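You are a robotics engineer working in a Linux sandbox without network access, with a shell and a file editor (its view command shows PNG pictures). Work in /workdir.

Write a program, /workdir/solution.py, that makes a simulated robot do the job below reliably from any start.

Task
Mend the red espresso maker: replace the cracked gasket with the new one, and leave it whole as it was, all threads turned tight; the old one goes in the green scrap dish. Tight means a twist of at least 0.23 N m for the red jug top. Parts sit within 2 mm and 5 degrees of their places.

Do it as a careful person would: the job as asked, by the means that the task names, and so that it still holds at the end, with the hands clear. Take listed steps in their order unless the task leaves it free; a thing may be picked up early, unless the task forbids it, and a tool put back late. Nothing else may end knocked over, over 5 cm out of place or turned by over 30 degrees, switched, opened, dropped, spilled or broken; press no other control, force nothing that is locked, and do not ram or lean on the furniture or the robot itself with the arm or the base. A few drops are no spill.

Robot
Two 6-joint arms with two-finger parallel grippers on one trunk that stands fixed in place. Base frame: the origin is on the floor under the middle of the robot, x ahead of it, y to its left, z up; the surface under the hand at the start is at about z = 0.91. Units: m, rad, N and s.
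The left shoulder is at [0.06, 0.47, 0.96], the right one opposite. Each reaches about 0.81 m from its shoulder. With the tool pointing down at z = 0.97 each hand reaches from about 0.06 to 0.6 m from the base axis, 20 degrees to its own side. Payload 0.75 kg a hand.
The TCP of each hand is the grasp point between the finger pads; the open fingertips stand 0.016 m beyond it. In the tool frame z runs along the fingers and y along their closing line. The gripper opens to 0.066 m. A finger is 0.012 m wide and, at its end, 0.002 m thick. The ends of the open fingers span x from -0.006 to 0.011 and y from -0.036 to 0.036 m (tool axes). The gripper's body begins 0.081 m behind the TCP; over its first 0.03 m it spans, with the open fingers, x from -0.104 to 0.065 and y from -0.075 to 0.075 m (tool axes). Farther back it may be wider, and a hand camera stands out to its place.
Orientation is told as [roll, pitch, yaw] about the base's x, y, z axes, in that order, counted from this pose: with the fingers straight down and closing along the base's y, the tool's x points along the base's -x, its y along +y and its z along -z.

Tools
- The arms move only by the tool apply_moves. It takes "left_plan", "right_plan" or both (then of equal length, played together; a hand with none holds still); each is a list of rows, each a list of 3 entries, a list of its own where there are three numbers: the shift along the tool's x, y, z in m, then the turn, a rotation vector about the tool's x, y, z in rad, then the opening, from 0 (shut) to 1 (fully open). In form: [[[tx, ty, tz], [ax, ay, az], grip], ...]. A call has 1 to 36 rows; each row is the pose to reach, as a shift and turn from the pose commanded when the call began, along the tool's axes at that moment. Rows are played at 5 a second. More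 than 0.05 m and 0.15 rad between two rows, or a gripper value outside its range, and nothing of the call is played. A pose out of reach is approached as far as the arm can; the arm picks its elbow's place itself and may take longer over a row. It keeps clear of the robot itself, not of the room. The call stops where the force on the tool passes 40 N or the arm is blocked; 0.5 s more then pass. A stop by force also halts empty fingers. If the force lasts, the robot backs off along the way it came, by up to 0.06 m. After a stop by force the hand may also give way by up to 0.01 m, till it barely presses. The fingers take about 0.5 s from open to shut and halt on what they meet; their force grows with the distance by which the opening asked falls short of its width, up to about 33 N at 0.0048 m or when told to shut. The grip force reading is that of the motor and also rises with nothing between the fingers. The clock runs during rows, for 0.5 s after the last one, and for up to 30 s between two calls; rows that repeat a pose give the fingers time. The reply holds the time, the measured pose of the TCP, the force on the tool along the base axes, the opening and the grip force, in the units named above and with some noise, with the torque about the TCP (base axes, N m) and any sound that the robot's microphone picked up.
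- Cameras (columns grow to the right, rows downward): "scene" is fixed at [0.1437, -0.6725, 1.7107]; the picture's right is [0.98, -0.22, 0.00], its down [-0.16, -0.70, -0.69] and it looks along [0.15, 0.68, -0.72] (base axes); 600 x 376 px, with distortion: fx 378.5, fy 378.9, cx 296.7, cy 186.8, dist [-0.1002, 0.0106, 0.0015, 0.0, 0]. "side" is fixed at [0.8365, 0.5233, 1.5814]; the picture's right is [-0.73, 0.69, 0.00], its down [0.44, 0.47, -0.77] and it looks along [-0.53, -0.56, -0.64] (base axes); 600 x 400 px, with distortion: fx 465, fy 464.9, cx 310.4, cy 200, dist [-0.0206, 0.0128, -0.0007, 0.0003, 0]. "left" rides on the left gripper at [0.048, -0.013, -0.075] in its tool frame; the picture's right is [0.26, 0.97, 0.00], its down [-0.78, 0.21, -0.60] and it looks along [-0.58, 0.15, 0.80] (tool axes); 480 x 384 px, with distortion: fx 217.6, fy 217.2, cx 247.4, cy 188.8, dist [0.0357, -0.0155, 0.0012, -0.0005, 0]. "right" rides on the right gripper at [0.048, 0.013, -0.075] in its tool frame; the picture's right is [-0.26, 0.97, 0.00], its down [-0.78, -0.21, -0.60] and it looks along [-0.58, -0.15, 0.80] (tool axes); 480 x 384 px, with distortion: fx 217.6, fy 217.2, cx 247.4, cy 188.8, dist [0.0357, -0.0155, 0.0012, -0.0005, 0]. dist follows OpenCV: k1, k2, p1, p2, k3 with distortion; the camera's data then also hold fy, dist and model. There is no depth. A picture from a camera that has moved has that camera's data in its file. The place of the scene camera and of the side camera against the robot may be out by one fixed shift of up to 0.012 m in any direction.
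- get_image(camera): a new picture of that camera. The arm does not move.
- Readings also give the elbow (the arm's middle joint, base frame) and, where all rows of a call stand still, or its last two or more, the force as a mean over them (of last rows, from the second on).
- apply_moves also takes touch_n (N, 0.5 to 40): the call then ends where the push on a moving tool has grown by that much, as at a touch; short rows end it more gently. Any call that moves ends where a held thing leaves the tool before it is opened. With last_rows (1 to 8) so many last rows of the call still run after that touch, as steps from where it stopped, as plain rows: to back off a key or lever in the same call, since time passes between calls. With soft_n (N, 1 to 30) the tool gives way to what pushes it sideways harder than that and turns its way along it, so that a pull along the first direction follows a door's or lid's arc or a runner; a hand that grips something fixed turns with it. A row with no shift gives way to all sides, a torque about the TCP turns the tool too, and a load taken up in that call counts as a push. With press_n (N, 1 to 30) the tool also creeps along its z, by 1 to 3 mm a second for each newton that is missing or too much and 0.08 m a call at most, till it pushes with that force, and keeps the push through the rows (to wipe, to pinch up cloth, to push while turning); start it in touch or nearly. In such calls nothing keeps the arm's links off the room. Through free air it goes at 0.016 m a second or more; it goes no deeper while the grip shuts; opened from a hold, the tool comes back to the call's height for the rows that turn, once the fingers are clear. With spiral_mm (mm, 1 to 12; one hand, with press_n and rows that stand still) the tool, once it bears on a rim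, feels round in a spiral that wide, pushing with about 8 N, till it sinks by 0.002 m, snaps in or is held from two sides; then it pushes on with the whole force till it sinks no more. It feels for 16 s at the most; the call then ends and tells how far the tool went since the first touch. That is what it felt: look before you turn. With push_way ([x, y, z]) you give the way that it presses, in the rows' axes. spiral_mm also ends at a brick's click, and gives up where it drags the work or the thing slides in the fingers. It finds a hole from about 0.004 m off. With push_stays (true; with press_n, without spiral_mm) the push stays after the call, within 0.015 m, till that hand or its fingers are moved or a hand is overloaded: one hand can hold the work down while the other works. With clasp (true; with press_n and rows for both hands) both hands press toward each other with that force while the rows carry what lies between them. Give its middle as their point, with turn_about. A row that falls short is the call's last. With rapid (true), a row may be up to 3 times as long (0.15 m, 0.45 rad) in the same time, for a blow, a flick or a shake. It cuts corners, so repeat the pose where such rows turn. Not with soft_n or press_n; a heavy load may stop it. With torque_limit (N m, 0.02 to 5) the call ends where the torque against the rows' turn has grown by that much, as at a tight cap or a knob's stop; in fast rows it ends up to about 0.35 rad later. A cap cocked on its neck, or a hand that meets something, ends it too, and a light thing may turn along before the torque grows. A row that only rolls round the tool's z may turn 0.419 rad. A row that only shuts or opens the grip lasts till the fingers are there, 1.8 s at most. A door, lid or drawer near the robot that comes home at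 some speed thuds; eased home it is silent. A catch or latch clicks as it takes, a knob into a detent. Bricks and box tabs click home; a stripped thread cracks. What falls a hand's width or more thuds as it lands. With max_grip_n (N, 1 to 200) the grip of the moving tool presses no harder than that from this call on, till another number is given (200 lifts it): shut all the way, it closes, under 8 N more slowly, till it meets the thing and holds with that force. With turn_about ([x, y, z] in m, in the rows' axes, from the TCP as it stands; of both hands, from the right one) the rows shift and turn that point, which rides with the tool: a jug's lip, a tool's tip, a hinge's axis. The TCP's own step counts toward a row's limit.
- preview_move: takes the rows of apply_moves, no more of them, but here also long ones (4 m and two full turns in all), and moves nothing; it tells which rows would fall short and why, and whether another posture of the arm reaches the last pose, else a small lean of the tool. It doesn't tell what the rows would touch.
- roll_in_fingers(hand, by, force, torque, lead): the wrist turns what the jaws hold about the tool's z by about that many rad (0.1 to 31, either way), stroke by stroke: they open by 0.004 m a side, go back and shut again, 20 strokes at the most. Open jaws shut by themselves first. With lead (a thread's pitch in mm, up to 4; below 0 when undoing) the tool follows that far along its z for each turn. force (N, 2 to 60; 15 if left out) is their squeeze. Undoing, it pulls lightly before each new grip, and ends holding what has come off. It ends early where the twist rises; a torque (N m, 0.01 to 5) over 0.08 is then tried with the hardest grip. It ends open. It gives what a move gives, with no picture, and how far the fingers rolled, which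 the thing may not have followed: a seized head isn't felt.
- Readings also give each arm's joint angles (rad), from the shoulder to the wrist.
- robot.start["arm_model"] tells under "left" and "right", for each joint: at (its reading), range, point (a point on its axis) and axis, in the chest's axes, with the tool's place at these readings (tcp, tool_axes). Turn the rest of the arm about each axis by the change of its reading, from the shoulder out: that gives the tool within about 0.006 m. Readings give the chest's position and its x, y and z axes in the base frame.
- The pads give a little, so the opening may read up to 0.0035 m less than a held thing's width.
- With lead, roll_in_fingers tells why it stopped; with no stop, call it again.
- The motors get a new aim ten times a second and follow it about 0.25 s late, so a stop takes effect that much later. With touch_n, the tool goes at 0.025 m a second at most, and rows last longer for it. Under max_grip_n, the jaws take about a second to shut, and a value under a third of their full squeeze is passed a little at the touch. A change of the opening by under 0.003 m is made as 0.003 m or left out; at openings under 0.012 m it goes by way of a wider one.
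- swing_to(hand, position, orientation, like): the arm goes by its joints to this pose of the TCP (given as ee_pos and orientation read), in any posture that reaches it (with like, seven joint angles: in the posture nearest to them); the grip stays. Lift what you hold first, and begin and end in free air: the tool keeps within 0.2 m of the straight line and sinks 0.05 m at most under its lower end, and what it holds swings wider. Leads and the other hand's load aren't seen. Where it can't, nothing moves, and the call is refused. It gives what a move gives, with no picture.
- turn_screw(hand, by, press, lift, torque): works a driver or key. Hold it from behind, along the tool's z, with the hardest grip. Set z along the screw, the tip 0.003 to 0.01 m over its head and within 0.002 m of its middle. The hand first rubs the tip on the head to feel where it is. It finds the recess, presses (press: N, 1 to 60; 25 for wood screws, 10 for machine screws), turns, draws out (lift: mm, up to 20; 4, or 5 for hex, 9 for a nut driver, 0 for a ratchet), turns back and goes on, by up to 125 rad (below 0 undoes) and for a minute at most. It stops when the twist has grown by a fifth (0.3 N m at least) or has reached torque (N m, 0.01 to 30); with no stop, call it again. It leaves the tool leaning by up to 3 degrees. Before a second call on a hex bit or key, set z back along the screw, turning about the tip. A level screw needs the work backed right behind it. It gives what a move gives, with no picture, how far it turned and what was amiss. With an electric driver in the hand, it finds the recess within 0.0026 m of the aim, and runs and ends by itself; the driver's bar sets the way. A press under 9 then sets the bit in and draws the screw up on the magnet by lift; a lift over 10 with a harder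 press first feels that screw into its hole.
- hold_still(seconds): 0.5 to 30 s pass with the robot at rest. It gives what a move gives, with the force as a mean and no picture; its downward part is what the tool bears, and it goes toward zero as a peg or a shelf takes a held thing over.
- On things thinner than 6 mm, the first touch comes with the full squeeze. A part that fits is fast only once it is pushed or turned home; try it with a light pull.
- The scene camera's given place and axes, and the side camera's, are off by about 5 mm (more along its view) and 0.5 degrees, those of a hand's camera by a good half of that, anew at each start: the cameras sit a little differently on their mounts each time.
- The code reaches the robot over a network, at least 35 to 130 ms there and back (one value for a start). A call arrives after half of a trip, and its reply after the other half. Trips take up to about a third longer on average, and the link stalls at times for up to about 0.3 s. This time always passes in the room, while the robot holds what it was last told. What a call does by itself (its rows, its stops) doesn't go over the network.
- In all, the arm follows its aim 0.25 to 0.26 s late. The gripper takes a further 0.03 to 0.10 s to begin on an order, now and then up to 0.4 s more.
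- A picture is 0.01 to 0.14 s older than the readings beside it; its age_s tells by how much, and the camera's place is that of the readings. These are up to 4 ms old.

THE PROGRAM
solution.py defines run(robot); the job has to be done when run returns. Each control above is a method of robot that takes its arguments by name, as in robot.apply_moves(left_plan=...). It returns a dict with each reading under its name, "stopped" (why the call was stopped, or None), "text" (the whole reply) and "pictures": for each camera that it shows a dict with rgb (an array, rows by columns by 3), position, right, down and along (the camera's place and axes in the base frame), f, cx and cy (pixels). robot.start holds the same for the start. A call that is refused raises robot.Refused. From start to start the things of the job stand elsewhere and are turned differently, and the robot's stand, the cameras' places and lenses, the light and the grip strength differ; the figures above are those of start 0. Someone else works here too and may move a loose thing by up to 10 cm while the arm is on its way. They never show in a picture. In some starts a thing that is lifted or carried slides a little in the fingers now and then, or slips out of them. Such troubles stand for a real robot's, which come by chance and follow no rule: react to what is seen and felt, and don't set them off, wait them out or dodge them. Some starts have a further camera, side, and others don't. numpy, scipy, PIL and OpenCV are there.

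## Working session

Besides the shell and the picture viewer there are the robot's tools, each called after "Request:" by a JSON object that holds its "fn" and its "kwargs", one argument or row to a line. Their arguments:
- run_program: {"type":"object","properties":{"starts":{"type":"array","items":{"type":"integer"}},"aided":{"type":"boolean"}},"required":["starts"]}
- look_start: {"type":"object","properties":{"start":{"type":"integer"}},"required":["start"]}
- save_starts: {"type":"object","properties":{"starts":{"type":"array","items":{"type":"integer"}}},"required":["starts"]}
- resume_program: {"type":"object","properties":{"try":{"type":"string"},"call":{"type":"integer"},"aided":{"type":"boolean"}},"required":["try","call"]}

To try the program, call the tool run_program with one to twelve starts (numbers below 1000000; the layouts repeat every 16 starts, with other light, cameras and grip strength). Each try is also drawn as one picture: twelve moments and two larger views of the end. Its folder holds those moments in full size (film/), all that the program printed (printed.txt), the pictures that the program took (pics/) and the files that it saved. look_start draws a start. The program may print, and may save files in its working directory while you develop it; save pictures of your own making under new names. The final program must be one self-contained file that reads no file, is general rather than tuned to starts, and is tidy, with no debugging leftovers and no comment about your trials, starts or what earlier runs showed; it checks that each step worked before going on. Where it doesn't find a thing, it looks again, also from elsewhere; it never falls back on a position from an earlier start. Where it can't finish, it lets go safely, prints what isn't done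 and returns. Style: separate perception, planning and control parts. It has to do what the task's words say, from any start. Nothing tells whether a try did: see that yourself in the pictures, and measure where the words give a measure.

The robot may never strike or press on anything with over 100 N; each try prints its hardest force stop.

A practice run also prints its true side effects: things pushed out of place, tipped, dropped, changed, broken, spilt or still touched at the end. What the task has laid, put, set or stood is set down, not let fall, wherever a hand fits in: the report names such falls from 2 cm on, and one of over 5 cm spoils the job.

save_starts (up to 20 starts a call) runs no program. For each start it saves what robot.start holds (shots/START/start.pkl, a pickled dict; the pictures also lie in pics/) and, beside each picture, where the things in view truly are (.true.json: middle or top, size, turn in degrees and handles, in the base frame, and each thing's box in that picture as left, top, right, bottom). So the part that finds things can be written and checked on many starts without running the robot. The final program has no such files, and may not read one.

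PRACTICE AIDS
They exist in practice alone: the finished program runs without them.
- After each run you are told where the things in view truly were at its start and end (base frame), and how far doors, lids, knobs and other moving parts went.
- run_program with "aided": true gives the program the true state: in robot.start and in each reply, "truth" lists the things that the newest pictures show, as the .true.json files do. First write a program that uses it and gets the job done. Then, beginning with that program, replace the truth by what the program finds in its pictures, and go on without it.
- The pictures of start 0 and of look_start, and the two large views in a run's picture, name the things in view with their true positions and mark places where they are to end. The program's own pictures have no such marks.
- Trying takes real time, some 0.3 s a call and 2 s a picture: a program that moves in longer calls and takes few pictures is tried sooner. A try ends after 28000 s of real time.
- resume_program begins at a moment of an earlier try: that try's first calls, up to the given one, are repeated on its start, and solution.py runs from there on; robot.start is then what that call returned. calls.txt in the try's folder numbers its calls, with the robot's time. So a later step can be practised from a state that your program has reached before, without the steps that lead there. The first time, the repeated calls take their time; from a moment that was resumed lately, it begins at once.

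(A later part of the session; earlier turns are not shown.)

```bash
cd /workdir; cat src/e_plans.py
```

```text
# ----------------------------------------------------------------------------
# Planning: room for the hands
# ----------------------------------------------------------------------------

# Balls that cover a hand, in tool axes: x, y, z, radius. A finger's y counts from its inner face.
FINGER_BALLS = np.array([[0.0045, 0.002, 0.011, 0.006], [0.003, 0.005, -0.003, 0.011], [0.001, 0.009, -0.024, 0.017],
                         [0.0, 0.013, -0.052, 0.026]])
BODY_BALLS = np.array([[0.0, y, -0.108, 0.031] for y in (-0.05, -0.025, 0.0, 0.025, 0.05)] + [
    [0.053, -0.013, -0.082, 0.013], [0.053, 0.013, -0.082, 0.013], [-0.080, 0.0, -0.128, 0.031],
    [-0.045, 0.0, -0.135, 0.020], [0.0, 0.0, -0.150, 0.042], [0.0, 0.0, -0.200, 0.045]])


def hand_balls(tool, opening=FULL_OPENING):
    fingers = FINGER_BALLS + [0, opening / 2, 0, 0]
    balls = np.vstack([fingers, fingers * [1, -1, 1, 1], BODY_BALLS])
    return np.c_[tool.outward(balls[:, :3]), balls[:, 3]]


def clearance(balls, solids):
    aside = np.linalg.norm(balls[:, None, :2] - solids[:, :2], axis=2) - solids[:, 4]
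    beyond = np.maximum(solids[:, 2] - balls[:, 2:3], balls[:, 2:3] - solids[:, 3])
    return float((np.hypot(aside.clip(0), beyond.clip(0)) - balls[:, 3:]).min(initial=1.0))


def ball_gap(first, second):
    return float((np.linalg.norm(first[:, None, :3] - second[:, :3], axis=2) - first[:, 3:] - second[:, 3]).min())


def solid_gap(first, second):
    aside = np.linalg.norm(first[:, None, :2] - second[:, :2], axis=2) - first[:, 4:] - second[:, 4]
    beyond = np.maximum(second[:, 2] - first[:, 3:4], first[:, 2:3] - second[:, 3])
    return float(np.maximum(aside, beyond).min(initial=1.0))


def plan_route(chain, first, last, opening, solids, other_hand):
    """Joint angles to pass through, so that the hand keeps clear of the things and of the other hand."""
    def room(q):
        balls = hand_balls(chain.pose(q), opening)
        return min(clearance(balls, np.vstack([solids, WORKTOP])), ball_gap(balls, other_hand))

    def margin(route):
        ends, least = (room(first), room(last)), 1.0
        for a, b in zip([first] + route, route):
            for share in np.linspace(0, 1, 2 + int(np.abs(b - a).max() / 0.08)):
                q = a + share * (b - a)
                wanted = min([0.03] + [end + 0.05 * np.abs(q - at).max() - 0.004 for end, at in zip(ends, (first, last))])
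                least = min(least, room(q) - wanted)
        return least

    best = (-1.0, None)
    for up, down in ((0, 0), (0.4, 0), (0, 0.4), (0.4, 0.4), (1, 0), (0, 1), (1, 1)):
        route = [chain.tucked(q, share) for q, share in ((first, up), (last, down)) if share] + [last]
        best = max(best, (margin(route), route), key=lambda option: option[0])
        if best[0] >= 0:
            break
    if best[0] < -0.015:
        raise Trouble("there is no clear way for the hand")
    return best[1]


# ----------------------------------------------------------------------------
# Planning: the grips
# ----------------------------------------------------------------------------

FINGERTIP = np.array([0.0045, 0.0, 0.0166])
TIP_CORNERS = np.array([[0.00937, 0.0, 0.01717], [-0.00052, 0.0, 0.01604]])
LEVEL_PITCH = 0.115
KNOB_IN_HAND = np.array([0.001, 0.0, 0.007])
HOLD_PITCH, HOLD_HEIGHT, HOLD_DEPTH = math.radians(22), 0.0345, 0.0025
WATCH_BACK = 0.12
SPANNER_SLACK = 0.15

# How a thing is handled: the opening to come with, how far the fingertips reach below a flat thing's frame, the
# squeeze, the least and most that the jaws may then read, the heights of the first and last look on the way in, that
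# of the last look over its seat, that from which it is let go, the tool's pitches to choose from, and the slack on
# each of the tool's axes.
Style = namedtuple("Style", "opening depth force widths hover near seat_near drop pitches slack")
FLAT_PITCHES = [LEVEL_PITCH + lean for lean in (0, 0.15, -0.15, 0.3, -0.3, 0.45)]
RING_STYLE = Style(0.015, 0.0023, 12, (0.0038, 0.0056), 0.025, 0.006, 0.006, 0.0015, FLAT_PITCHES,
                   np.array([0.0015, 0.0007, 0.0005, 0.015, 0.02, 0.04]))
STYLES = {"jug": Style(0.033, 0.0, 200, (0.013, 0.017), 0.028, 0.004, 0.016, 0.0, [0, -0.15, -0.3, -0.45, -0.6],
                       np.array([0.001, 0.001, 0.0012, 0.008, 0.008, 0.05])),
          "plate": Style(FULL_OPENING, 0.0012, 10, (0.053, 0.0575), 0.025, 0.007, 0.005, 0.0005, FLAT_PITCHES,
                         np.array([0.002, 0.0007, 0.0005, 0.007, 0.02, 0.05])),
          "old gasket": RING_STYLE,
          "new gasket": RING_STYLE}
SEAT_SLACK = np.array([0.0005, 0.0005, 0.0006, 0.008, 0.008, 0.01])


def grip_on(name, hand, pitch):
    """The tool's pose in a thing's frame: on the jug's knob, across the plate, or on a gasket's wall with the
    gasket on the side that the hand's camera faces."""
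    axes = tool_axes(0, pitch, 0)
    if name == "jug":
        return Pose(UP * KNOB_HEIGHT - axes @ KNOB_IN_HAND, axes)
    corners = TIP_CORNERS @ axes.T
    dipped = np.maximum(corners[:, 2].min() + 0.0025 - corners[:, 2], 0)
    tip = np.r_[dipped @ corners[:, :2] / dipped.sum(), corners[:, 2].min()]
    aside = 0.0 if name == "plate" else 0.0255 if hand == "right" else -0.0255
    return Pose(np.array([0, aside, -STYLES[name].depth]) - tip, axes)


def holder_pose(boiler, way, back=0.0):
    """Nearly level fingers round the boiler's waist, pointing along a bearing; or drawn back from there."""
    axes = tool_axes(0, HOLD_PITCH - math.pi / 2, way)
    rise = 0.5 * max(0.0, back - 0.06)
    return Pose(boiler.p + UP * (HOLD_HEIGHT + rise) + heading(way) * (HOLD_DEPTH - back) - axes @ FINGERTIP, axes)


def spanner_pose(jug, sense, angle=0.0, slack=0.0, up=0.0):
    """The open hand as a spanner: one finger behind the handle, one against the lid's rim. Sense 1 loosens."""
    grip = Pose([0.0265, sense * 0.0142, 0.1315 + up], tool_axes(0, 0, sense * (math.radians(219.2) - slack)))
    return jug.spun(sense * angle) @ grip


def above(chain, place, height, roll=0.0):
    """The fingertips at a height over a place, pointing down, with the wrist rolled from its middle."""
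    axes = tool_axes(0, 0, bearing(place - chain.shoulder) + roll)
    return Pose(np.r_[place[:2], COUNTER + height] - axes @ FINGERTIP, axes)


def lookouts(hand):
    """Poses from which a hand surveys the counter; the last one is its rest."""
    side = 1 if hand == "left" else -1
    return [Pose([x, side * y, COUNTER + 0.225], tool_axes(0, 0, -side * yaw))
            for x, y, yaw in ((0.25, 0.28, 0.1), (0.27, 0.14, 0.6), (0.25, 0.45, 0.15))]


def valve_lookouts(chain, boiler):
    """Poses with the camera on the valve's side of the boiler, then on its other sides."""
    for side in boiler.yaw + math.pi / 2 + np.radians([0, -90, 90, 180]):
        poses = (chain.leaned(Pose(boiler.p + heading(side) * 0.035 + UP * 0.195, tool_axes(0, 0, side + math.pi + roll)))
                 for roll in (0, 0.4, -0.4))
        yield from [pose for pose in poses if chain.posture(pose) is not None][:1]


# ----------------------------------------------------------------------------
# Planning: who does what, and where
# ----------------------------------------------------------------------------

# The tool's pose is place @ grip, from the thing's present place to the target.
Carry = namedtuple("Carry", "hand name grip target")
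# The worker turns the jug from above while the helper, pointing along the way, holds the boiler.
Setup = namedtuple("Setup", "worker helper boiler way")

SPOTS = np.array([[x, y, COUNTER] for x in np.arange(0.29, 0.58, 0.015) for y in np.arange(-0.36, 0.54, 0.015)])
SPINS = np.radians(np.arange(0, 360, 15))
HEADROOM = 0.012
CRANK_SPAN = 0.8
HANDLE_FROM_WAY = np.radians([-38, -26])


class Planner:
    def __init__(self, world, chains):
        self.world, self.chains = world, chains

    def _distance(self, hand, points):
        return np.linalg.norm(np.atleast_2d(points)[:, :2] - self.chains[hand].shoulder[:2], axis=1)

    def nearest_hand(self, place):
        return min(HANDS, key=lambda hand: self._distance(hand, place)[0])

    def _shape(self, name):
        return sum((SOLIDS[part] for part in self.world.load(name)), [])

    def _gaps(self, radius, *without):
        """For each spot, the room that a thing of this radius has there."""
        solids = self.world.solids(*without)
        aside = np.linalg.norm(SPOTS[:, None, :2] - solids[:, :2], axis=2) - solids[:, 4]
        return np.minimum(aside.min(1), self.world.room(SPOTS) + 0.005) - radius

    def spots(self, name, cost):
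        """Free places on the counter for a thing, the best first. cost is one number for each of SPOTS."""
        load = self.world.load(name)
        gaps = self._gaps(SOLIDS[name][0][3], *load)
        cost = cost + 3 * np.maximum(0.05 - gaps, 0)
        if "jug" not in load:
            cost = cost + 2 * np.maximum(0.135 - np.linalg.norm((SPOTS - self.world.places["jug"].p)[:, :2], axis=1), 0)
        return [lying(load[-1], SPOTS[k]) for k in np.argsort(cost) if gaps[k] > 0.02 and cost[k] < 10]

    def parking(self, name, hand):
        """Spots near the boiler for a part that is to go back, off the middle where the hands pass things on."""
        reach = self._distance(hand, SPOTS)
        cost = np.linalg.norm(SPOTS - self.world.places["boiler"].p, axis=1) + 0.1 * (np.abs(SPOTS[:, 1]) < 0.09)
        return self.spots(name, cost + 2 * np.maximum(reach - 0.44, 0) + 10 * ((reach > 0.51) | (reach < 0.24)))[:25]

    def _raised_side(self, name, place):
        """The way to the side by which a gasket must be taken if it lies askew, or else None."""
        to_boiler = (self.world.places["boiler"].p - place.p) * [1, 1, 0]
        if name in SHADES and place.height > 0.05 and 0.004 < norm(to_boiler) < 0.03:
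            return unit(to_boiler)
        return unit(place.R[:, 2] * [-1, -1, 0]) if name in SHADES and place.tilt > ASKEW else None

    def _stances(self, hand, name, place, grip, spins):
        """Of the grip's turns about the thing's axis, those at which the hand can work: cost, turn, the wrist's roll."""
        chain, style, world = self.chains[hand], STYLES[name], self.world
        body = placed(self._shape(name)[:1], place)
        under = [part for part, pose in world.places.items() if solid_gap(body, placed(SOLIDS[part], pose)) < 0.004]
        solids, found = world.solids(*world.load(name), *under), []
        side = self._raised_side(name, place)
        for spin in spins:
            tool = place.spun(spin) @ grip
            q = chain.posture(tool) if side is None or (tool.outward(FINGERTIP) - place.p) @ side > 0.016 else None
            if q is not None and chain.posture(tool.shifted(UP * style.hover)) is not None:
                room = clearance(hand_balls(tool, style.opening), solids)
                if room > 0.005:
                    cost = 0.05 * abs(q[5]) + 20 * max(0, 0.025 - room) + 5 * max(0, chain.stretch(tool) - 0.55)
                    found.append((cost, spin, q[5]))
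        return found

    def grip(self, name):
        """A hand and its grip for working on a thing where it is."""
        place = self.world.places[name]
        for pitch in STYLES[name].pitches:
            stances = [(cost, hand, spin) for hand in HANDS
                       for cost, spin, _ in self._stances(hand, name, place, grip_on(name, hand, pitch), SPINS)]
            if stances:
                _, hand, spin = min(stances)
                return hand, Pose([0, 0, 0]).spun(spin) @ grip_on(name, hand, pitch)
        raise Trouble(f"no hand reaches the {name}")

    def carry(self, hand, name, target, keep_turn=False, place=None, grip=None, pitches=6):
        """A way for one hand to bring a thing to a target, or None. With grip, the thing is in the hand already."""
        place = place or self.world.places[name]
        if self._distance(hand, [place.p, target.p]).max() > 0.72:
            return None
        for base in [grip] if grip else [grip_on(name, hand, pitch) for pitch in STYLES[name].pitches[:pitches]]:
            starts = [(0, 0, 0)] if grip else self._stances(hand, name, place, base, SPINS)
            ends = starts and self._stances(hand, name, target, base, [s[1] for s in starts] if keep_turn else SPINS)
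            pairs = sorted((a[0] + b[0] + 0.1 * abs(a[2] - b[2]), a[1], b[1]) for a in starts for b in ends
                           if a[1] == b[1] or not keep_turn)
            for _, first, last in pairs[:12]:
                carry = Carry(hand, name, Pose([0, 0, 0]).spun(first) @ base, target.spun(last - first))
                if self.path(carry, place) is not None:
                    return carry
        return None

    def relay(self, name, target, keep_turn, pitches):
        """A carry to a spot from where the other hand can go on to the target, or None."""
        place = self.world.places[name]
        giver = self.nearest_hand(place.p)
        taker = HANDS[giver == "left"]
        far = np.maximum(self._distance(giver, SPOTS), self._distance(taker, SPOTS))
        for spot in self.spots(name, 2 * far + 10 * (far > 0.66))[:25]:
            carry = self.carry(taker, name, target, place=spot, pitches=pitches) and self.carry(giver, name, spot, pitches=pitches)
            if carry and self.carry(taker, name, target, keep_turn, carry.target, pitches=pitches):
                return carry
        return None

    def leg(self, name, targets, keep_turn):
        """The next carry that brings a thing toward one of the targets, and whether it is the last."""
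        for pitches in (4, 6):
            for target in targets:
                for hand in sorted(HANDS, key=lambda hand: self._distance(hand, target.p)[0]):
                    carry = self.carry(hand, name, target, keep_turn, pitches=pitches)
                    if carry:
                        return carry, True
            carry = self.relay(name, targets[0], keep_turn, pitches) if targets else None
            if carry:
                return carry, False
        raise Trouble(f"no hand can bring the {name} to its place")

    def vantages(self, name):
        """Hands and their poses from which to search for a thing, the most promising first."""
        last, solids = self.world.places[name].p, self.world.solids()
        heights = (0.095, 0.135, 0.185) if name in ("plate", "boiler") else (0.185,)
        for away in (0.0, 0.09, 0.18):
            for angle in np.linspace(0, 2 * math.pi, 1 + int(away / 0.018), endpoint=False):
                place = last + away * heading(angle)
                hand = self.nearest_hand(place)
                chain = self.chains[hand]
                poses = (chain.leaned(above(chain, place, height)) for height in heights
                         if height > 0.18 or place[0] < self.world.front + 0.03 or self.world.room(place)[0] > 0.02)
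                usable = [pose for pose in poses if chain.posture(pose) is not None and clearance(hand_balls(pose), solids) > 0.015]
                if usable and in_work_area(place):
                    yield hand, usable[0]

    def path(self, carry, place):
        """The thing's poses from just above a place to just above the target, as low as it may go; or None."""
        chain, world, name = self.chains[carry.hand], self.world, carry.name
        shape, solids = self._shape(name), np.vstack([world.solids(*world.load(name)), WORKTOP])
        if solid_gap(placed(shape, carry.target)[3:5], solids) < 0.01:
            return None
        rolls = [wrapped((end @ carry.grip).yaw + math.pi - bearing(end.p - chain.shoulder)) for end in (place, carry.target)]
        spin = rolls[1] - rolls[0] + bearing(carry.target.p - chain.shoulder) - bearing(place.p - chain.shoulder)
        shift = (carry.target.p - place.p) * [1, 1, 0]
        shares = np.linspace(0, 1, 2 + int(max(norm(shift) / 0.018, abs(spin) / 0.15)))
        options = []
        for bow in (0, 0.06, -0.06, 0.12, -0.12)[:5 if norm(shift) > 0.1 else 1]:
            points = place.p + np.outer(shares, shift) + np.outer(np.sin(math.pi * shares) ** 0.7 * bow, unit(np.cross(UP, shift)))
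            poses = [upright(x, y, 0, place.yaw + share * spin) for (x, y, _), share in zip(points, shares)]
            heights = np.array([self._clear_height(pose, shape, carry, solids) for pose in poses])
            heights = np.max([heights, np.r_[heights[1:], 0], np.r_[place.height, heights[:-1]]], 0)
            poses = [pose.shifted(UP * height) for pose, height in zip(poses, heights)]
            overhangs = bow and points[1:-1, 0].min() < world.front + 0.05
            if not overhangs and all(chain.posture(pose @ carry.grip, FULL_REACH - 0.003) is not None for pose in poses):
                options.append((heights.max() + 0.1 * abs(bow), poses))
        return min(options, key=lambda option: option[0])[1] if options else None

    def _clear_height(self, pose, shape, carry, solids):
        """The height to which a thing must be raised from a pose, so that it and the hand pass over what is there."""
        balls, body = hand_balls(pose @ carry.grip, STYLES[carry.name].opening), placed(shape, pose)
        parts = np.vstack([body[:, [0, 1, 2, 4]], balls - np.outer(balls[:, 3], [0, 0, 1, 0])])
        over = np.linalg.norm(parts[:, None, :2] - solids[:, :2], axis=2) < parts[:, 3:] + solids[:, 4] + 0.012
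        height = ((solids[:, 3] - parts[:, 2:3])[over]).max() + HEADROOM
        unknown = self.world.room(pose.p)[0] < shape[0][3]
        return max(height, COUNTER + 0.04 - body[:, 2].min()) if unknown else height

    def setup(self):
        """Where the pot is to stand for both hands to work at it, as near to its present place as may be."""
        boiler, load = self.world.places["boiler"], ("jug", "boiler")
        spots, home = np.vstack([boiler.p, SPOTS]), self.world.home or boiler
        gaps = np.r_[0.04, self._gaps(0.039, *load)]
        ways, options = np.radians(np.arange(-120, 121, 6)), []
        for worker, helper in (HANDS, HANDS[::-1]):
            near, far = self._distance(worker, spots), self._distance(helper, spots)
            base = (6 * np.linalg.norm(spots - boiler.p, axis=1) + 3 * np.linalg.norm(spots - home.p, axis=1)
                    + 10 * np.maximum(near - 0.46, 0) + 10 * np.maximum(far - 0.74, 0) + 20 * np.maximum(0.04 - gaps, 0))
            for k in np.flatnonzero((gaps > 0.02) & (0.27 < near) & (near < 0.5) & (far < 0.81)):
                for way in ways[np.abs(wrapped(ways - bearing(spots[k] - self.chains[helper].shoulder))) < 1.0]:
                    as_it_is = k == 0 and HANDLE_FROM_WAY[0] <= wrapped(boiler.yaw - way) <= HANDLE_FROM_WAY[1]
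                    yaw = boiler.yaw if as_it_is else way + HANDLE_FROM_WAY.mean()
                    cost = base[k] + 0.5 * (not as_it_is) + 0.2 * abs(wrapped(yaw - boiler.yaw))
                    options.append((cost, worker, helper, k, yaw, way))
        solids, best = self.world.solids(*load), (math.inf, None)
        for cost, worker, helper, k, yaw, way in sorted(options):
            if cost >= best[0]:
                break
            setup = Setup(worker, helper, upright(*spots[k, :2], 0, yaw), way)
            best = min(best, (cost + self._strain(setup, solids), setup), key=lambda option: option[0])
        if best[1] is None:
            raise Trouble("there is no place where both hands can work at the pot")
        return best[1]

    def _strain(self, setup, solids):
        """How awkward a setup is for the hands; infinite if they can't work there."""
        worker, helper, boiler = self.chains[setup.worker], self.chains[setup.helper], setup.boiler
        strain = 0.0
        for back in (0.0, 0.03, 0.06, WATCH_BACK):
            tool = holder_pose(boiler, setup.way, back)
            q, balls = helper.posture(tool), hand_balls(tool)
            low = balls[(balls[:, 2] - balls[:, 3] < COUNTER + 0.045) & (balls[:, 0] > self.world.front + 0.04)]
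            room = min(clearance(balls, solids), (self.world.room(low) - low[:, 3] + 0.01).min(initial=1.0))
            if q is None or abs(q[4]) < 0.22 or room < 0.008:
                return math.inf
            strain = max(strain, 30 * max(0, 0.025 - room) + 2 * max(0, 0.35 - abs(q[4])))
        for sense, angles in ((1, (0, CRANK_SPAN + 0.1)), (-1, (-CRANK_SPAN, 0.15))):
            poses = [spanner_pose(boiler, sense, angles[0], SPANNER_SLACK, 0.025), spanner_pose(boiler, sense, angles[0]),
                     spanner_pose(boiler, sense, angles[1]), spanner_pose(boiler, sense, angles[1], SPANNER_SLACK, 0.025)]
            postures = [worker.posture(pose) for pose in poses]
            if any(q is None for q in postures) or np.ptp([q[5] for q in postures]) > 2:
                return math.inf
        if worker.posture(above(worker, boiler.p, 0.172)) is None:
            return math.inf
        return strain if any(self.carry(hand, "jug", self.world.jug_on(boiler), True) for hand in HANDS) else math.inf
```

```bash
cd /workdir; cat src/f_arm.py src/g_hands.py
```

```text
# ----------------------------------------------------------------------------
# Control: one arm
# ----------------------------------------------------------------------------

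class Link:
    """The robot, with its latest readings."""

    def __init__(self, robot):
        self.robot = robot
        self.readings = robot.start

    def call(self, name, **arguments):
        try:
            reply = getattr(self.robot, name)(**arguments)
        except self.robot.Refused as refusal:
            raise Setback(f"{name} was refused: {refusal}")
        if "left_ee_pos" in reply:
            self.readings = reply
        return reply

    def view(self, camera):
        return View(camera, self.call("get_image", camera=camera)["pictures"][camera])


class Arm:
    """Moves a hand to true poses. The joints' zero errors are learned from located pictures, and the friction's
    dead band is made up for in the commands."""

    def __init__(self, link, hand, counter):
        self.link, self.hand, self.counter = link, hand, counter
        start = link.robot.start
        self.chain = Chain(start, hand)
        self.nominal_mount = self.chain.tool.inverse() @ View(hand, start["pictures"][hand]).told
        self.mount = self.nominal_mount
        self.forget()
        self.command = self.read_q()
        self.grip = min(1.0, self.opening / FULL_OPENING)
        self.stickiness = np.full((2, 6), 0.85)

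    # What is known about the arm

    def reading(self, name):
        return self.link.readings[f"{self.hand}_{name}"]

    @property
    def opening(self):
        return float(self.reading("opening"))

    def read_q(self):
        """The joint angles, whose readings come in coarse steps, refined by the reading of the tool's pose."""
        q = np.array(self.reading("joint angles"))[JOINTS]
        pose, jacobian = self.chain.jacobian(q)
        miss = pose.step_to(Pose(self.reading("ee_pos"), tool_axes(*self.reading("orientation"))))
        noise = np.diag(np.repeat([0.2, 2.5], 3) ** 2)
        return q + jacobian.T @ np.linalg.solve(jacobian @ jacobian.T + noise, miss)

    @property
    def wrist_torque(self):
        return float(STIFFNESS[5] * abs(self.read_q() - self.command)[5])

    @property
    def balls(self):
        return hand_balls(self.pose, self.opening)

    def forget(self):
        self.errors = np.zeros(9)
        self.doubt = np.diag(np.r_[0.02, 0.02, 0.03, 0.06, 0.04, 0.04, 0.008, 0.008, 0.004] ** 2)
        self.learned_at = None

    def pose_at(self, q):
        return self.chain.pose(q + self.errors[:6]).shifted(self.errors[6:])

    @property
    def pose(self):
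        return self.pose_at(self.read_q())

    def q_for(self, goal, near=None):
        near = self.read_q() if near is None else near
        q, miss = self.chain.solve(goal.shifted(-self.errors[6:]), near + self.errors[:6])
        return q - self.errors[:6], miss

    def learn(self, view):
        """Kalman step on the joints' zero errors and the arm's place in the map."""
        if self.learned_at is not None:
            moved = np.minimum(np.abs(view.q - self.learned_at), 0.3) + 0.01
            self.doubt = self.doubt + np.diag(np.r_[moved * 0.02 ** 2, [moved.max() * 0.001 ** 2] * 3])
        self.learned_at = view.q
        seen = view.pose @ self.mount.inverse()
        before = self.errors
        for _ in range(2):
            jacobian = np.c_[self.chain.jacobian(view.q + self.errors[:6])[1], np.eye(6)[:, :3]]
            miss = self.pose_at(view.q).step_to(seen) + jacobian @ (self.errors - before)
            noise = np.diag(np.repeat([0.0002, 0.001], 3) ** 2)
            gain = self.doubt @ jacobian.T @ np.linalg.inv(jacobian @ self.doubt @ jacobian.T + noise)
            self.errors = before + gain @ miss
        self.doubt = (np.eye(9) - gain @ jacobian) @ self.doubt

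    def look(self):
        """A picture from this hand, located on the counter if that can be done."""
        view = self.link.view(self.hand)
        view.q, view.opening, view.mount = self.read_q(), self.opening, self.mount
        view.pose = self.pose @ self.mount
        if self.counter.locate(view, wide=self.learned_at is None):
            self.learn(view)
        return view

    # Moves

    def sag_and_band(self, q):
        lever = self.chain.load(q)
        sag = lever * [0, 0.07, 0.027, 0, 0, 0]
        band = np.array([0.003, 0.004, 0.004, 0.004, 0.005, 0.005]) + np.abs(lever) * [0, 0.055, 0.025, 0, 0, 0]
        return sag, band

    def _rows(self, commands, grip):
        base = self.chain.pose(self.command).inverse()
        steps = [base @ self.chain.pose(q) for q in commands]
        return [[step.p.tolist(), turn_of(step.R).tolist(), float(grip)] for step in steps]

    def play(self, commands, grip=None, **options):
        """Sends joint commands as rows; tells why the call was stopped, if it was."""
        self.grip = self.grip if grip is None else grip
        for first in range(0, len(commands), 36):
            part = commands[first:first + 36]
            reply = self.link.call("apply_moves", **{f"{self.hand}_plan": self._rows(part, self.grip)}, **options)
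            self.command = part[-1]
            if reply["stopped"]:
                self.command = self.read_q()
                with suppress(Setback):
                    self.swing(self.command)
                return reply["stopped"]
        return None

    def _spaced(self, commands, stride=0.04, twist=0.12):
        """The commands with more put between them where a row would be too long."""
        spaced, last = [], self.command
        for q in commands:
            step = self.chain.pose(last).step_to(self.chain.pose(q))
            count = max(1, math.ceil(max(norm(step[:3]) / stride, norm(step[3:]) / twist, np.abs(q - last).max() / 0.3)))
            spaced += [last + (q - last) * k / count for k in range(1, count + 1)]
            last = q
        return spaced

    def _led(self, path):
        """Commands that bring the joints along a path in spite of sag and friction."""
        commands, at = [], self.read_q()
        for q in path:
            sag, band = self.sag_and_band(q)
            commands.append(q - sag + band * np.clip((q - at) / 0.003, -1, 1))
            at = np.where(np.abs(q - at) > 0.003, q, at)
        return commands

    def follow(self, poses, rest=1):
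        """Goes through poses that lie close together, and stays some rows at the last one."""
        q, path = self.read_q(), []
        for pose in poses:
            q, miss = self.q_for(pose, q)
            if miss > 0.002:
                raise Setback(f"the {self.hand} arm does not reach")
            path.append(q)
        commands = self._spaced(self._led(path))
        return self.play(commands + commands[-1:] * rest)

    def move(self, goal, stride=0.015, twist=0.1):
        return self.follow(between(self.pose, goal, stride, twist))

    def rise(self, height, stride=0.01):
        return self.move(self.pose.shifted(UP * height), stride)

    def screw(self, angle, rise, press):
        """Rolls the wrist about the vertical, while the tool presses down and rises with a thread."""
        first = self.read_q()
        last = self.q_for(self.pose.shifted(UP * rise))[0]
        last[5] += math.copysign(angle, angle * self.chain.jacobian(first)[1][5, 5])
        lead = self.chain.give(first, press) - self.sag_and_band(first)[0]
        return self.play(self._spaced([first + lead] * 2 + [last + lead] * 2))

    def swing(self, q):
        """Goes by the joints to these angles; this also fixes the commanded pose anew."""
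        command = self._led([q])[0]
        pose = self.chain.pose(command)
        orientation = Rotation.from_matrix(pose.R @ TOOL_DOWN).as_euler("xyz")
        reply = self.link.call("swing_to", hand=self.hand, position=pose.p.tolist(), orientation=orientation.tolist(),
                               like=np.insert(command, 2, 0.0).tolist())
        self.command = self.read_q() if reply["stopped"] else command
        if reply["stopped"]:
            raise Setback(f"the {self.hand} arm was stopped")

    def relax(self, grip=None, rows=1, press=0.0, **options):
        """Commands the place where the arm is, so that it neither creeps nor pushes, or only presses down."""
        q = self.read_q()
        command = q - self.sag_and_band(q)[0] + self.chain.give(q, press)
        return self.play(self._spaced([command]) + [command] * (rows - 1), grip, **options)

    def shut(self, force=200):
        self.play([self.command] * (3 if force > 30 else 6), 0.0, max_grip_n=force)
        return self.opening

    def open(self, width=FULL_OPENING):
        self.relax(width / FULL_OPENING, 4, max_grip_n=200)

    def miss(self, goal):
        """The step from the tool to a goal, along and about the goal's own axes."""
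        return (self.pose.step_to(goal).reshape(2, 3) @ goal.R).ravel()

    def settle(self, goal, slack, tries=20):
        """Fine positioning in free air, till the miss is within the slack on each of the tool's axes."""
        for attempt in range(tries):
            q, miss = self.read_q(), self.miss(goal) / slack
            if np.abs(miss).max() < 1:
                if attempt:
                    return True
                self.relax()
                continue
            effect = np.kron(np.eye(2), goal.R.T) @ self.chain.jacobian(q + self.errors[:6])[1] / slack[:, None]
            step = best_joint_step(effect, miss)
            way, driven = np.sign(step), np.flatnonzero(step)
            sag, band = self.sag_and_band(q)
            edges = (way > 0).astype(int), np.arange(6)
            rest = q + step - sag
            drive = self._spaced([rest + way * band * self.stickiness[edges]])
            if self.play(drive + drive[-1:] * 3 + [rest]):
                return False
            short = (q + step - self.read_q()) * way + 0.002 * (np.abs(self.read_q() - q) < 0.3 * np.abs(step))
            self.stickiness[edges] = np.clip(self.stickiness[edges] + 0.3 * np.isin(range(6), driven) * short / band, 0.4, 1.6)
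        return False


# ----------------------------------------------------------------------------
# Control: fetching things and laying them down
# ----------------------------------------------------------------------------

PINCH_SLACK = np.array([0.002, 0.001, 0.00022, 0.03, 0.02, 0.06])
PINCH_WIDTHS = (0.0033, 0.005)


class Hands:
    """Both arms, moving things about."""

    def __init__(self, link, world):
        self.world = world
        self.arms = {hand: Arm(link, hand, world.counter) for hand in HANDS}
        self.planner = Planner(world, {hand: arm.chain for hand, arm in self.arms.items()})
        self.held = None  # The carry that is under way.
        self.pinch_depth = 0.0002

    def other(self, arm):
        return self.arms[HANDS[arm.hand == "left"]]

    # Empty hands

    def travel(self, arm, goal, opening=None):
        """Brings the empty hand through free air to a pose."""
        errors = arm.errors[:6]
        last = arm.chain.posture(goal.shifted(-arm.errors[6:]), FULL_REACH)
        if last is None:
            raise Setback(f"the {arm.hand} arm does not reach")
        for q in plan_route(arm.chain, arm.read_q() + errors, last, arm.opening, self.world.solids(), self.other(arm).balls):
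            arm.swing(q - errors)
        if opening is not None and abs(arm.opening - opening) > 0.003:
            arm.open(opening)

    def retire(self, arm):
        rest = lookouts(arm.hand)[-1]
        if norm(arm.pose.p - rest.p) > 0.03:
            self.travel(arm, rest)

    def alone(self, hand):
        """The arm of a hand, with the other one out of its way."""
        self.retire(self.other(self.arms[hand]))
        return self.arms[hand]

    def search(self, name):
        """Looks from many places for a thing that is not where it was thought to be."""
        for hand, pose in self.planner.vantages(name):
            with suppress(Setback):
                arm = self.alone(hand)
                self.travel(arm, pose, FULL_OPENING)
                if self.world.recheck(name, arm.look()):
                    return
        raise Trouble(f"the {name} is not to be found")

    def inspect(self, arm, name):
        """Looks at a thing, and gives its pose."""
        if not self.world.recheck(name, arm.look()):
            raise Missing(name)
        return as_it_lies(self.world.places[name])

    def confirm(self, arm, name):
        """Gives a thing's pose from a new look; a setback if it is not about as it was thought to be."""
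        before = self.world.places[name]
        place = self.inspect(arm, name)
        step = before.step_to(place)
        if norm(step[:3]) > 0.015 or norm(step[3:5]) > 0.12 or abs(step[5]) > 0.35:
            raise Setback(f"the {name} has moved")
        return place

    # Gripping

    def approach(self, arm, name, grip):
        """Brings the open fingers to just over a thing, looking at it on the way in. Gives the tool's pose for the grip."""
        style = STYLES[name]
        self.travel(arm, (as_it_lies(self.world.places[name]) @ grip).shifted(UP * style.hover), style.opening)
        near = (self.confirm(arm, name) @ grip).shifted(UP * style.near)
        arm.move(near)
        arm.settle(near, 3 * style.slack)
        return self.confirm(arm, name) @ grip

    def take(self, arm, name, grip):
        style = STYLES[name]
        arm.settle(self.approach(arm, name, grip), style.slack)
        self.world.touched()
        if not style.widths[0] < arm.shut(style.force) < style.widths[1]:
            self.let_go(arm, name)
            raise Setback(f"the fingers did not close rightly on the {name}")
        self.held = Carry(arm.hand, name, as_it_lies(self.world.places[name]).inverse() @ arm.pose, None)

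    def let_go(self, arm, name):
        arm.open(STYLES[name].opening)
        self.held = None
        arm.move(arm.chain.leaned(arm.pose.shifted(UP * STYLES[name].hover), FULL_REACH - 0.004), 0.01)

    def unseat(self, name):
        """Frees a gasket from the funnel's lip, which leaves the fingers about a millimetre of its wall. They feel
        their way down to that, and lay the gasket askew on the lip, where it can be gripped well."""
        world, style = self.world, STYLES[name]
        hand, grip = self.planner.grip(name)
        arm = self.alone(hand)
        self.approach(arm, name, grip)
        for _ in range(8):
            if world.off_seat(name) > 0.005:
                return
            ring = upright(*world.places[name].p[:2], SEATS[name], world.places[name].yaw)
            goal = (ring @ grip).shifted(UP * (style.depth - self.pinch_depth))
            arm.settle(goal, PINCH_SLACK, 30)
            h0 = arm.pose.outward(FINGERTIP)[2] - COUNTER
            width = arm.shut(style.force)
            say("pinch", self.pinch_depth, h0, arm.pose.outward(FINGERTIP)[2] - COUNTER, width, arm.reading("grasp_force"))
            self.pinch_depth += 0.0003 if width < 0.0046 else -0.0003
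            if PINCH_WIDTHS[0] < width < PINCH_WIDTHS[1]:
                shift = world.seat(name).p - ring.p + 0.009 * unit((ring.p - goal.outward(FINGERTIP)) * [1, 1, 0])
                lifted = goal.shifted(UP * 0.0045)
                arm.follow(between(arm.pose, lifted, 0.0015, 0.1) + between(lifted, lifted.shifted(shift), 0.002, 0.1))
            arm.open(style.opening)
            arm.rise(0.008)
            self.inspect(arm, name)
        raise Setback(f"the {name} does not come off its seat")

    # Carrying

    def _load_pose(self, arm):
        return arm.pose @ self.held.grip.inverse()

    def _guard(self, arm, stopped):
        """Checks that a move has left the thing in the fingers."""
        name = self.held.name
        if arm.opening < STYLES[name].widths[0] - 0.002:
            self.world.dropped(name, self._load_pose(arm))
            self.let_go(arm, name)
            raise Missing(name)
        if stopped:
            raise Setback(f"the arm was stopped with the {name}")

    def _regard(self, arm):
        """Looks how the thing sits in the fingers."""
        view = arm.look()
        self._guard(arm, None)
        seen = self.world.sight_held(self.held.name, view, self._load_pose(arm), arm.pose.outward(FINGERTIP))
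        if seen is not None:
            self.held = self.held._replace(grip=seen.inverse() @ arm.pose)
        return view

    def _tool_for(self, arm, pose):
        """The tool's pose that puts the thing at a pose; if that is out of reach, the thing stays tilted as it is."""
        goal, load = pose @ self.held.grip, self._load_pose(arm)
        if arm.chain.posture(goal, FULL_REACH) is None:
            return arm.pose.shifted(pose.p - load.p + UP * 0.03 * math.sin(load.tilt))
        return goal

    def _carry(self, arm, target):
        """Lifts the thing, and carries it to just above a target."""
        path = self.planner.path(self.held._replace(target=target), levelled(self._load_pose(arm)))
        if path is None:
            raise Setback(f"there is no way to carry the {self.held.name}")
        poses = [pose @ self.held.grip for pose in path]
        self._guard(arm, arm.follow(between(arm.pose, poses[0], 0.008, 0.1) + poses[1:]))

    def _aim(self, arm, target, support):
        """The target, moved along with what the thing is to lie on."""
        if support is None or self.held.name == "jug":
            self._regard(arm)
            return target
        over, before = arm.pose, self.world.places[support]
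        if self.held.name == "plate":
            self._guard(arm, arm.move(arm.chain.leaned(over.shifted(-0.035 * unit(over.R[:, 0] * [1, 1, 0])))))
        if not self.world.recheck(support, self._regard(arm)):
            raise Missing(support)
        shift = self.world.places[support].p - before.p
        if norm(shift) > 0.02:
            raise Setback(f"the {support} has moved")
        if self.held.name == "plate":
            self._guard(arm, arm.move(over))
        return target.shifted(shift)

    def _lay(self, arm, target, exactly):
        """Lowers the thing to a target, and lets go."""
        name = self.held.name
        style = STYLES[name]
        near = target.shifted(UP * (style.seat_near if exactly else 0.008))
        self._guard(arm, arm.move(self._tool_for(arm, near)))
        arm.settle(self._tool_for(arm, near), 3 * style.slack)
        if exactly:
            self._regard(arm)
        if name != "jug":
            drop = style.drop if exactly else 0.002
            arm.settle(self._tool_for(arm, target.shifted(UP * drop)), SEAT_SLACK if exactly else 2 * style.slack)
        else:
            if exactly:
                arm.settle(self._tool_for(arm, near), SEAT_SLACK)
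            self._stand(arm, target)
        self._guard(arm, None)
        self.let_go(arm, name)

    def _stand(self, arm, target):
        """Lowers the jug till it stands; a setback if it does so too early, or not at all."""
        self._guard(arm, arm.move(self._tool_for(arm, target.shifted(UP * -0.004)), 0.003))
        self._regard(arm)
        height = self._load_pose(arm).height - target.height
        say("jug height", height)
        if not -0.0025 < height < 0.0035:
            raise Setback("the jug does not come to stand")

    def deliver(self, target, support=None):
        """Carries the thing that is in the hand to a target, and lays it down there. If that fails, it goes back."""
        arm, name, world = self.arms[self.held.hand], self.held.name, self.world
        origin = levelled(world.places[name])
        try:
            self._carry(arm, target)
            target = self._aim(arm, target, support)
            self._lay(arm, target, support == "boiler")
        except Setback:
            if self.held:
                self._carry(arm, origin)
                self._lay(arm, origin, False)
            raise
        if name == "jug" and support == "boiler":
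            world.closed(target)
        else:
            world.note(name, target)
        self.inspect(arm, name)

    def bring(self, name, targets, support=None, keep_turn=False):
        """Brings a thing to one of the targets, the best first, by way of the other hand if need be."""
        for _ in range(3):
            carry, last_leg = self.planner.leg(name, targets, keep_turn)
            say("carry", name, carry.hand, last_leg, carry.target)
            self.take(self.alone(carry.hand), name, carry.grip)
            self.deliver(carry.target, support if last_leg else None)
            if last_leg:
                return self.arms[carry.hand]
        raise Setback(f"the {name} does not get to its place")

    def set_down(self):
        """Lowers whatever is still in a hand till it rests on something, and lets go."""
        if self.held:
            arm, name = self.arms[self.held.hand], self.held.name
            load = self._load_pose(arm)
            for height in np.arange(load.height, lying(self.world.load(name)[-1], load.p).height - 0.005, -0.004):
                arm.move(levelled(load).shifted(UP * (height - load.height)) @ self.held.grip)
                if self._load_pose(arm).height > height + 0.005:
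                    break
            self.world.note(name, self._load_pose(arm))
            self.let_go(arm, name)
```

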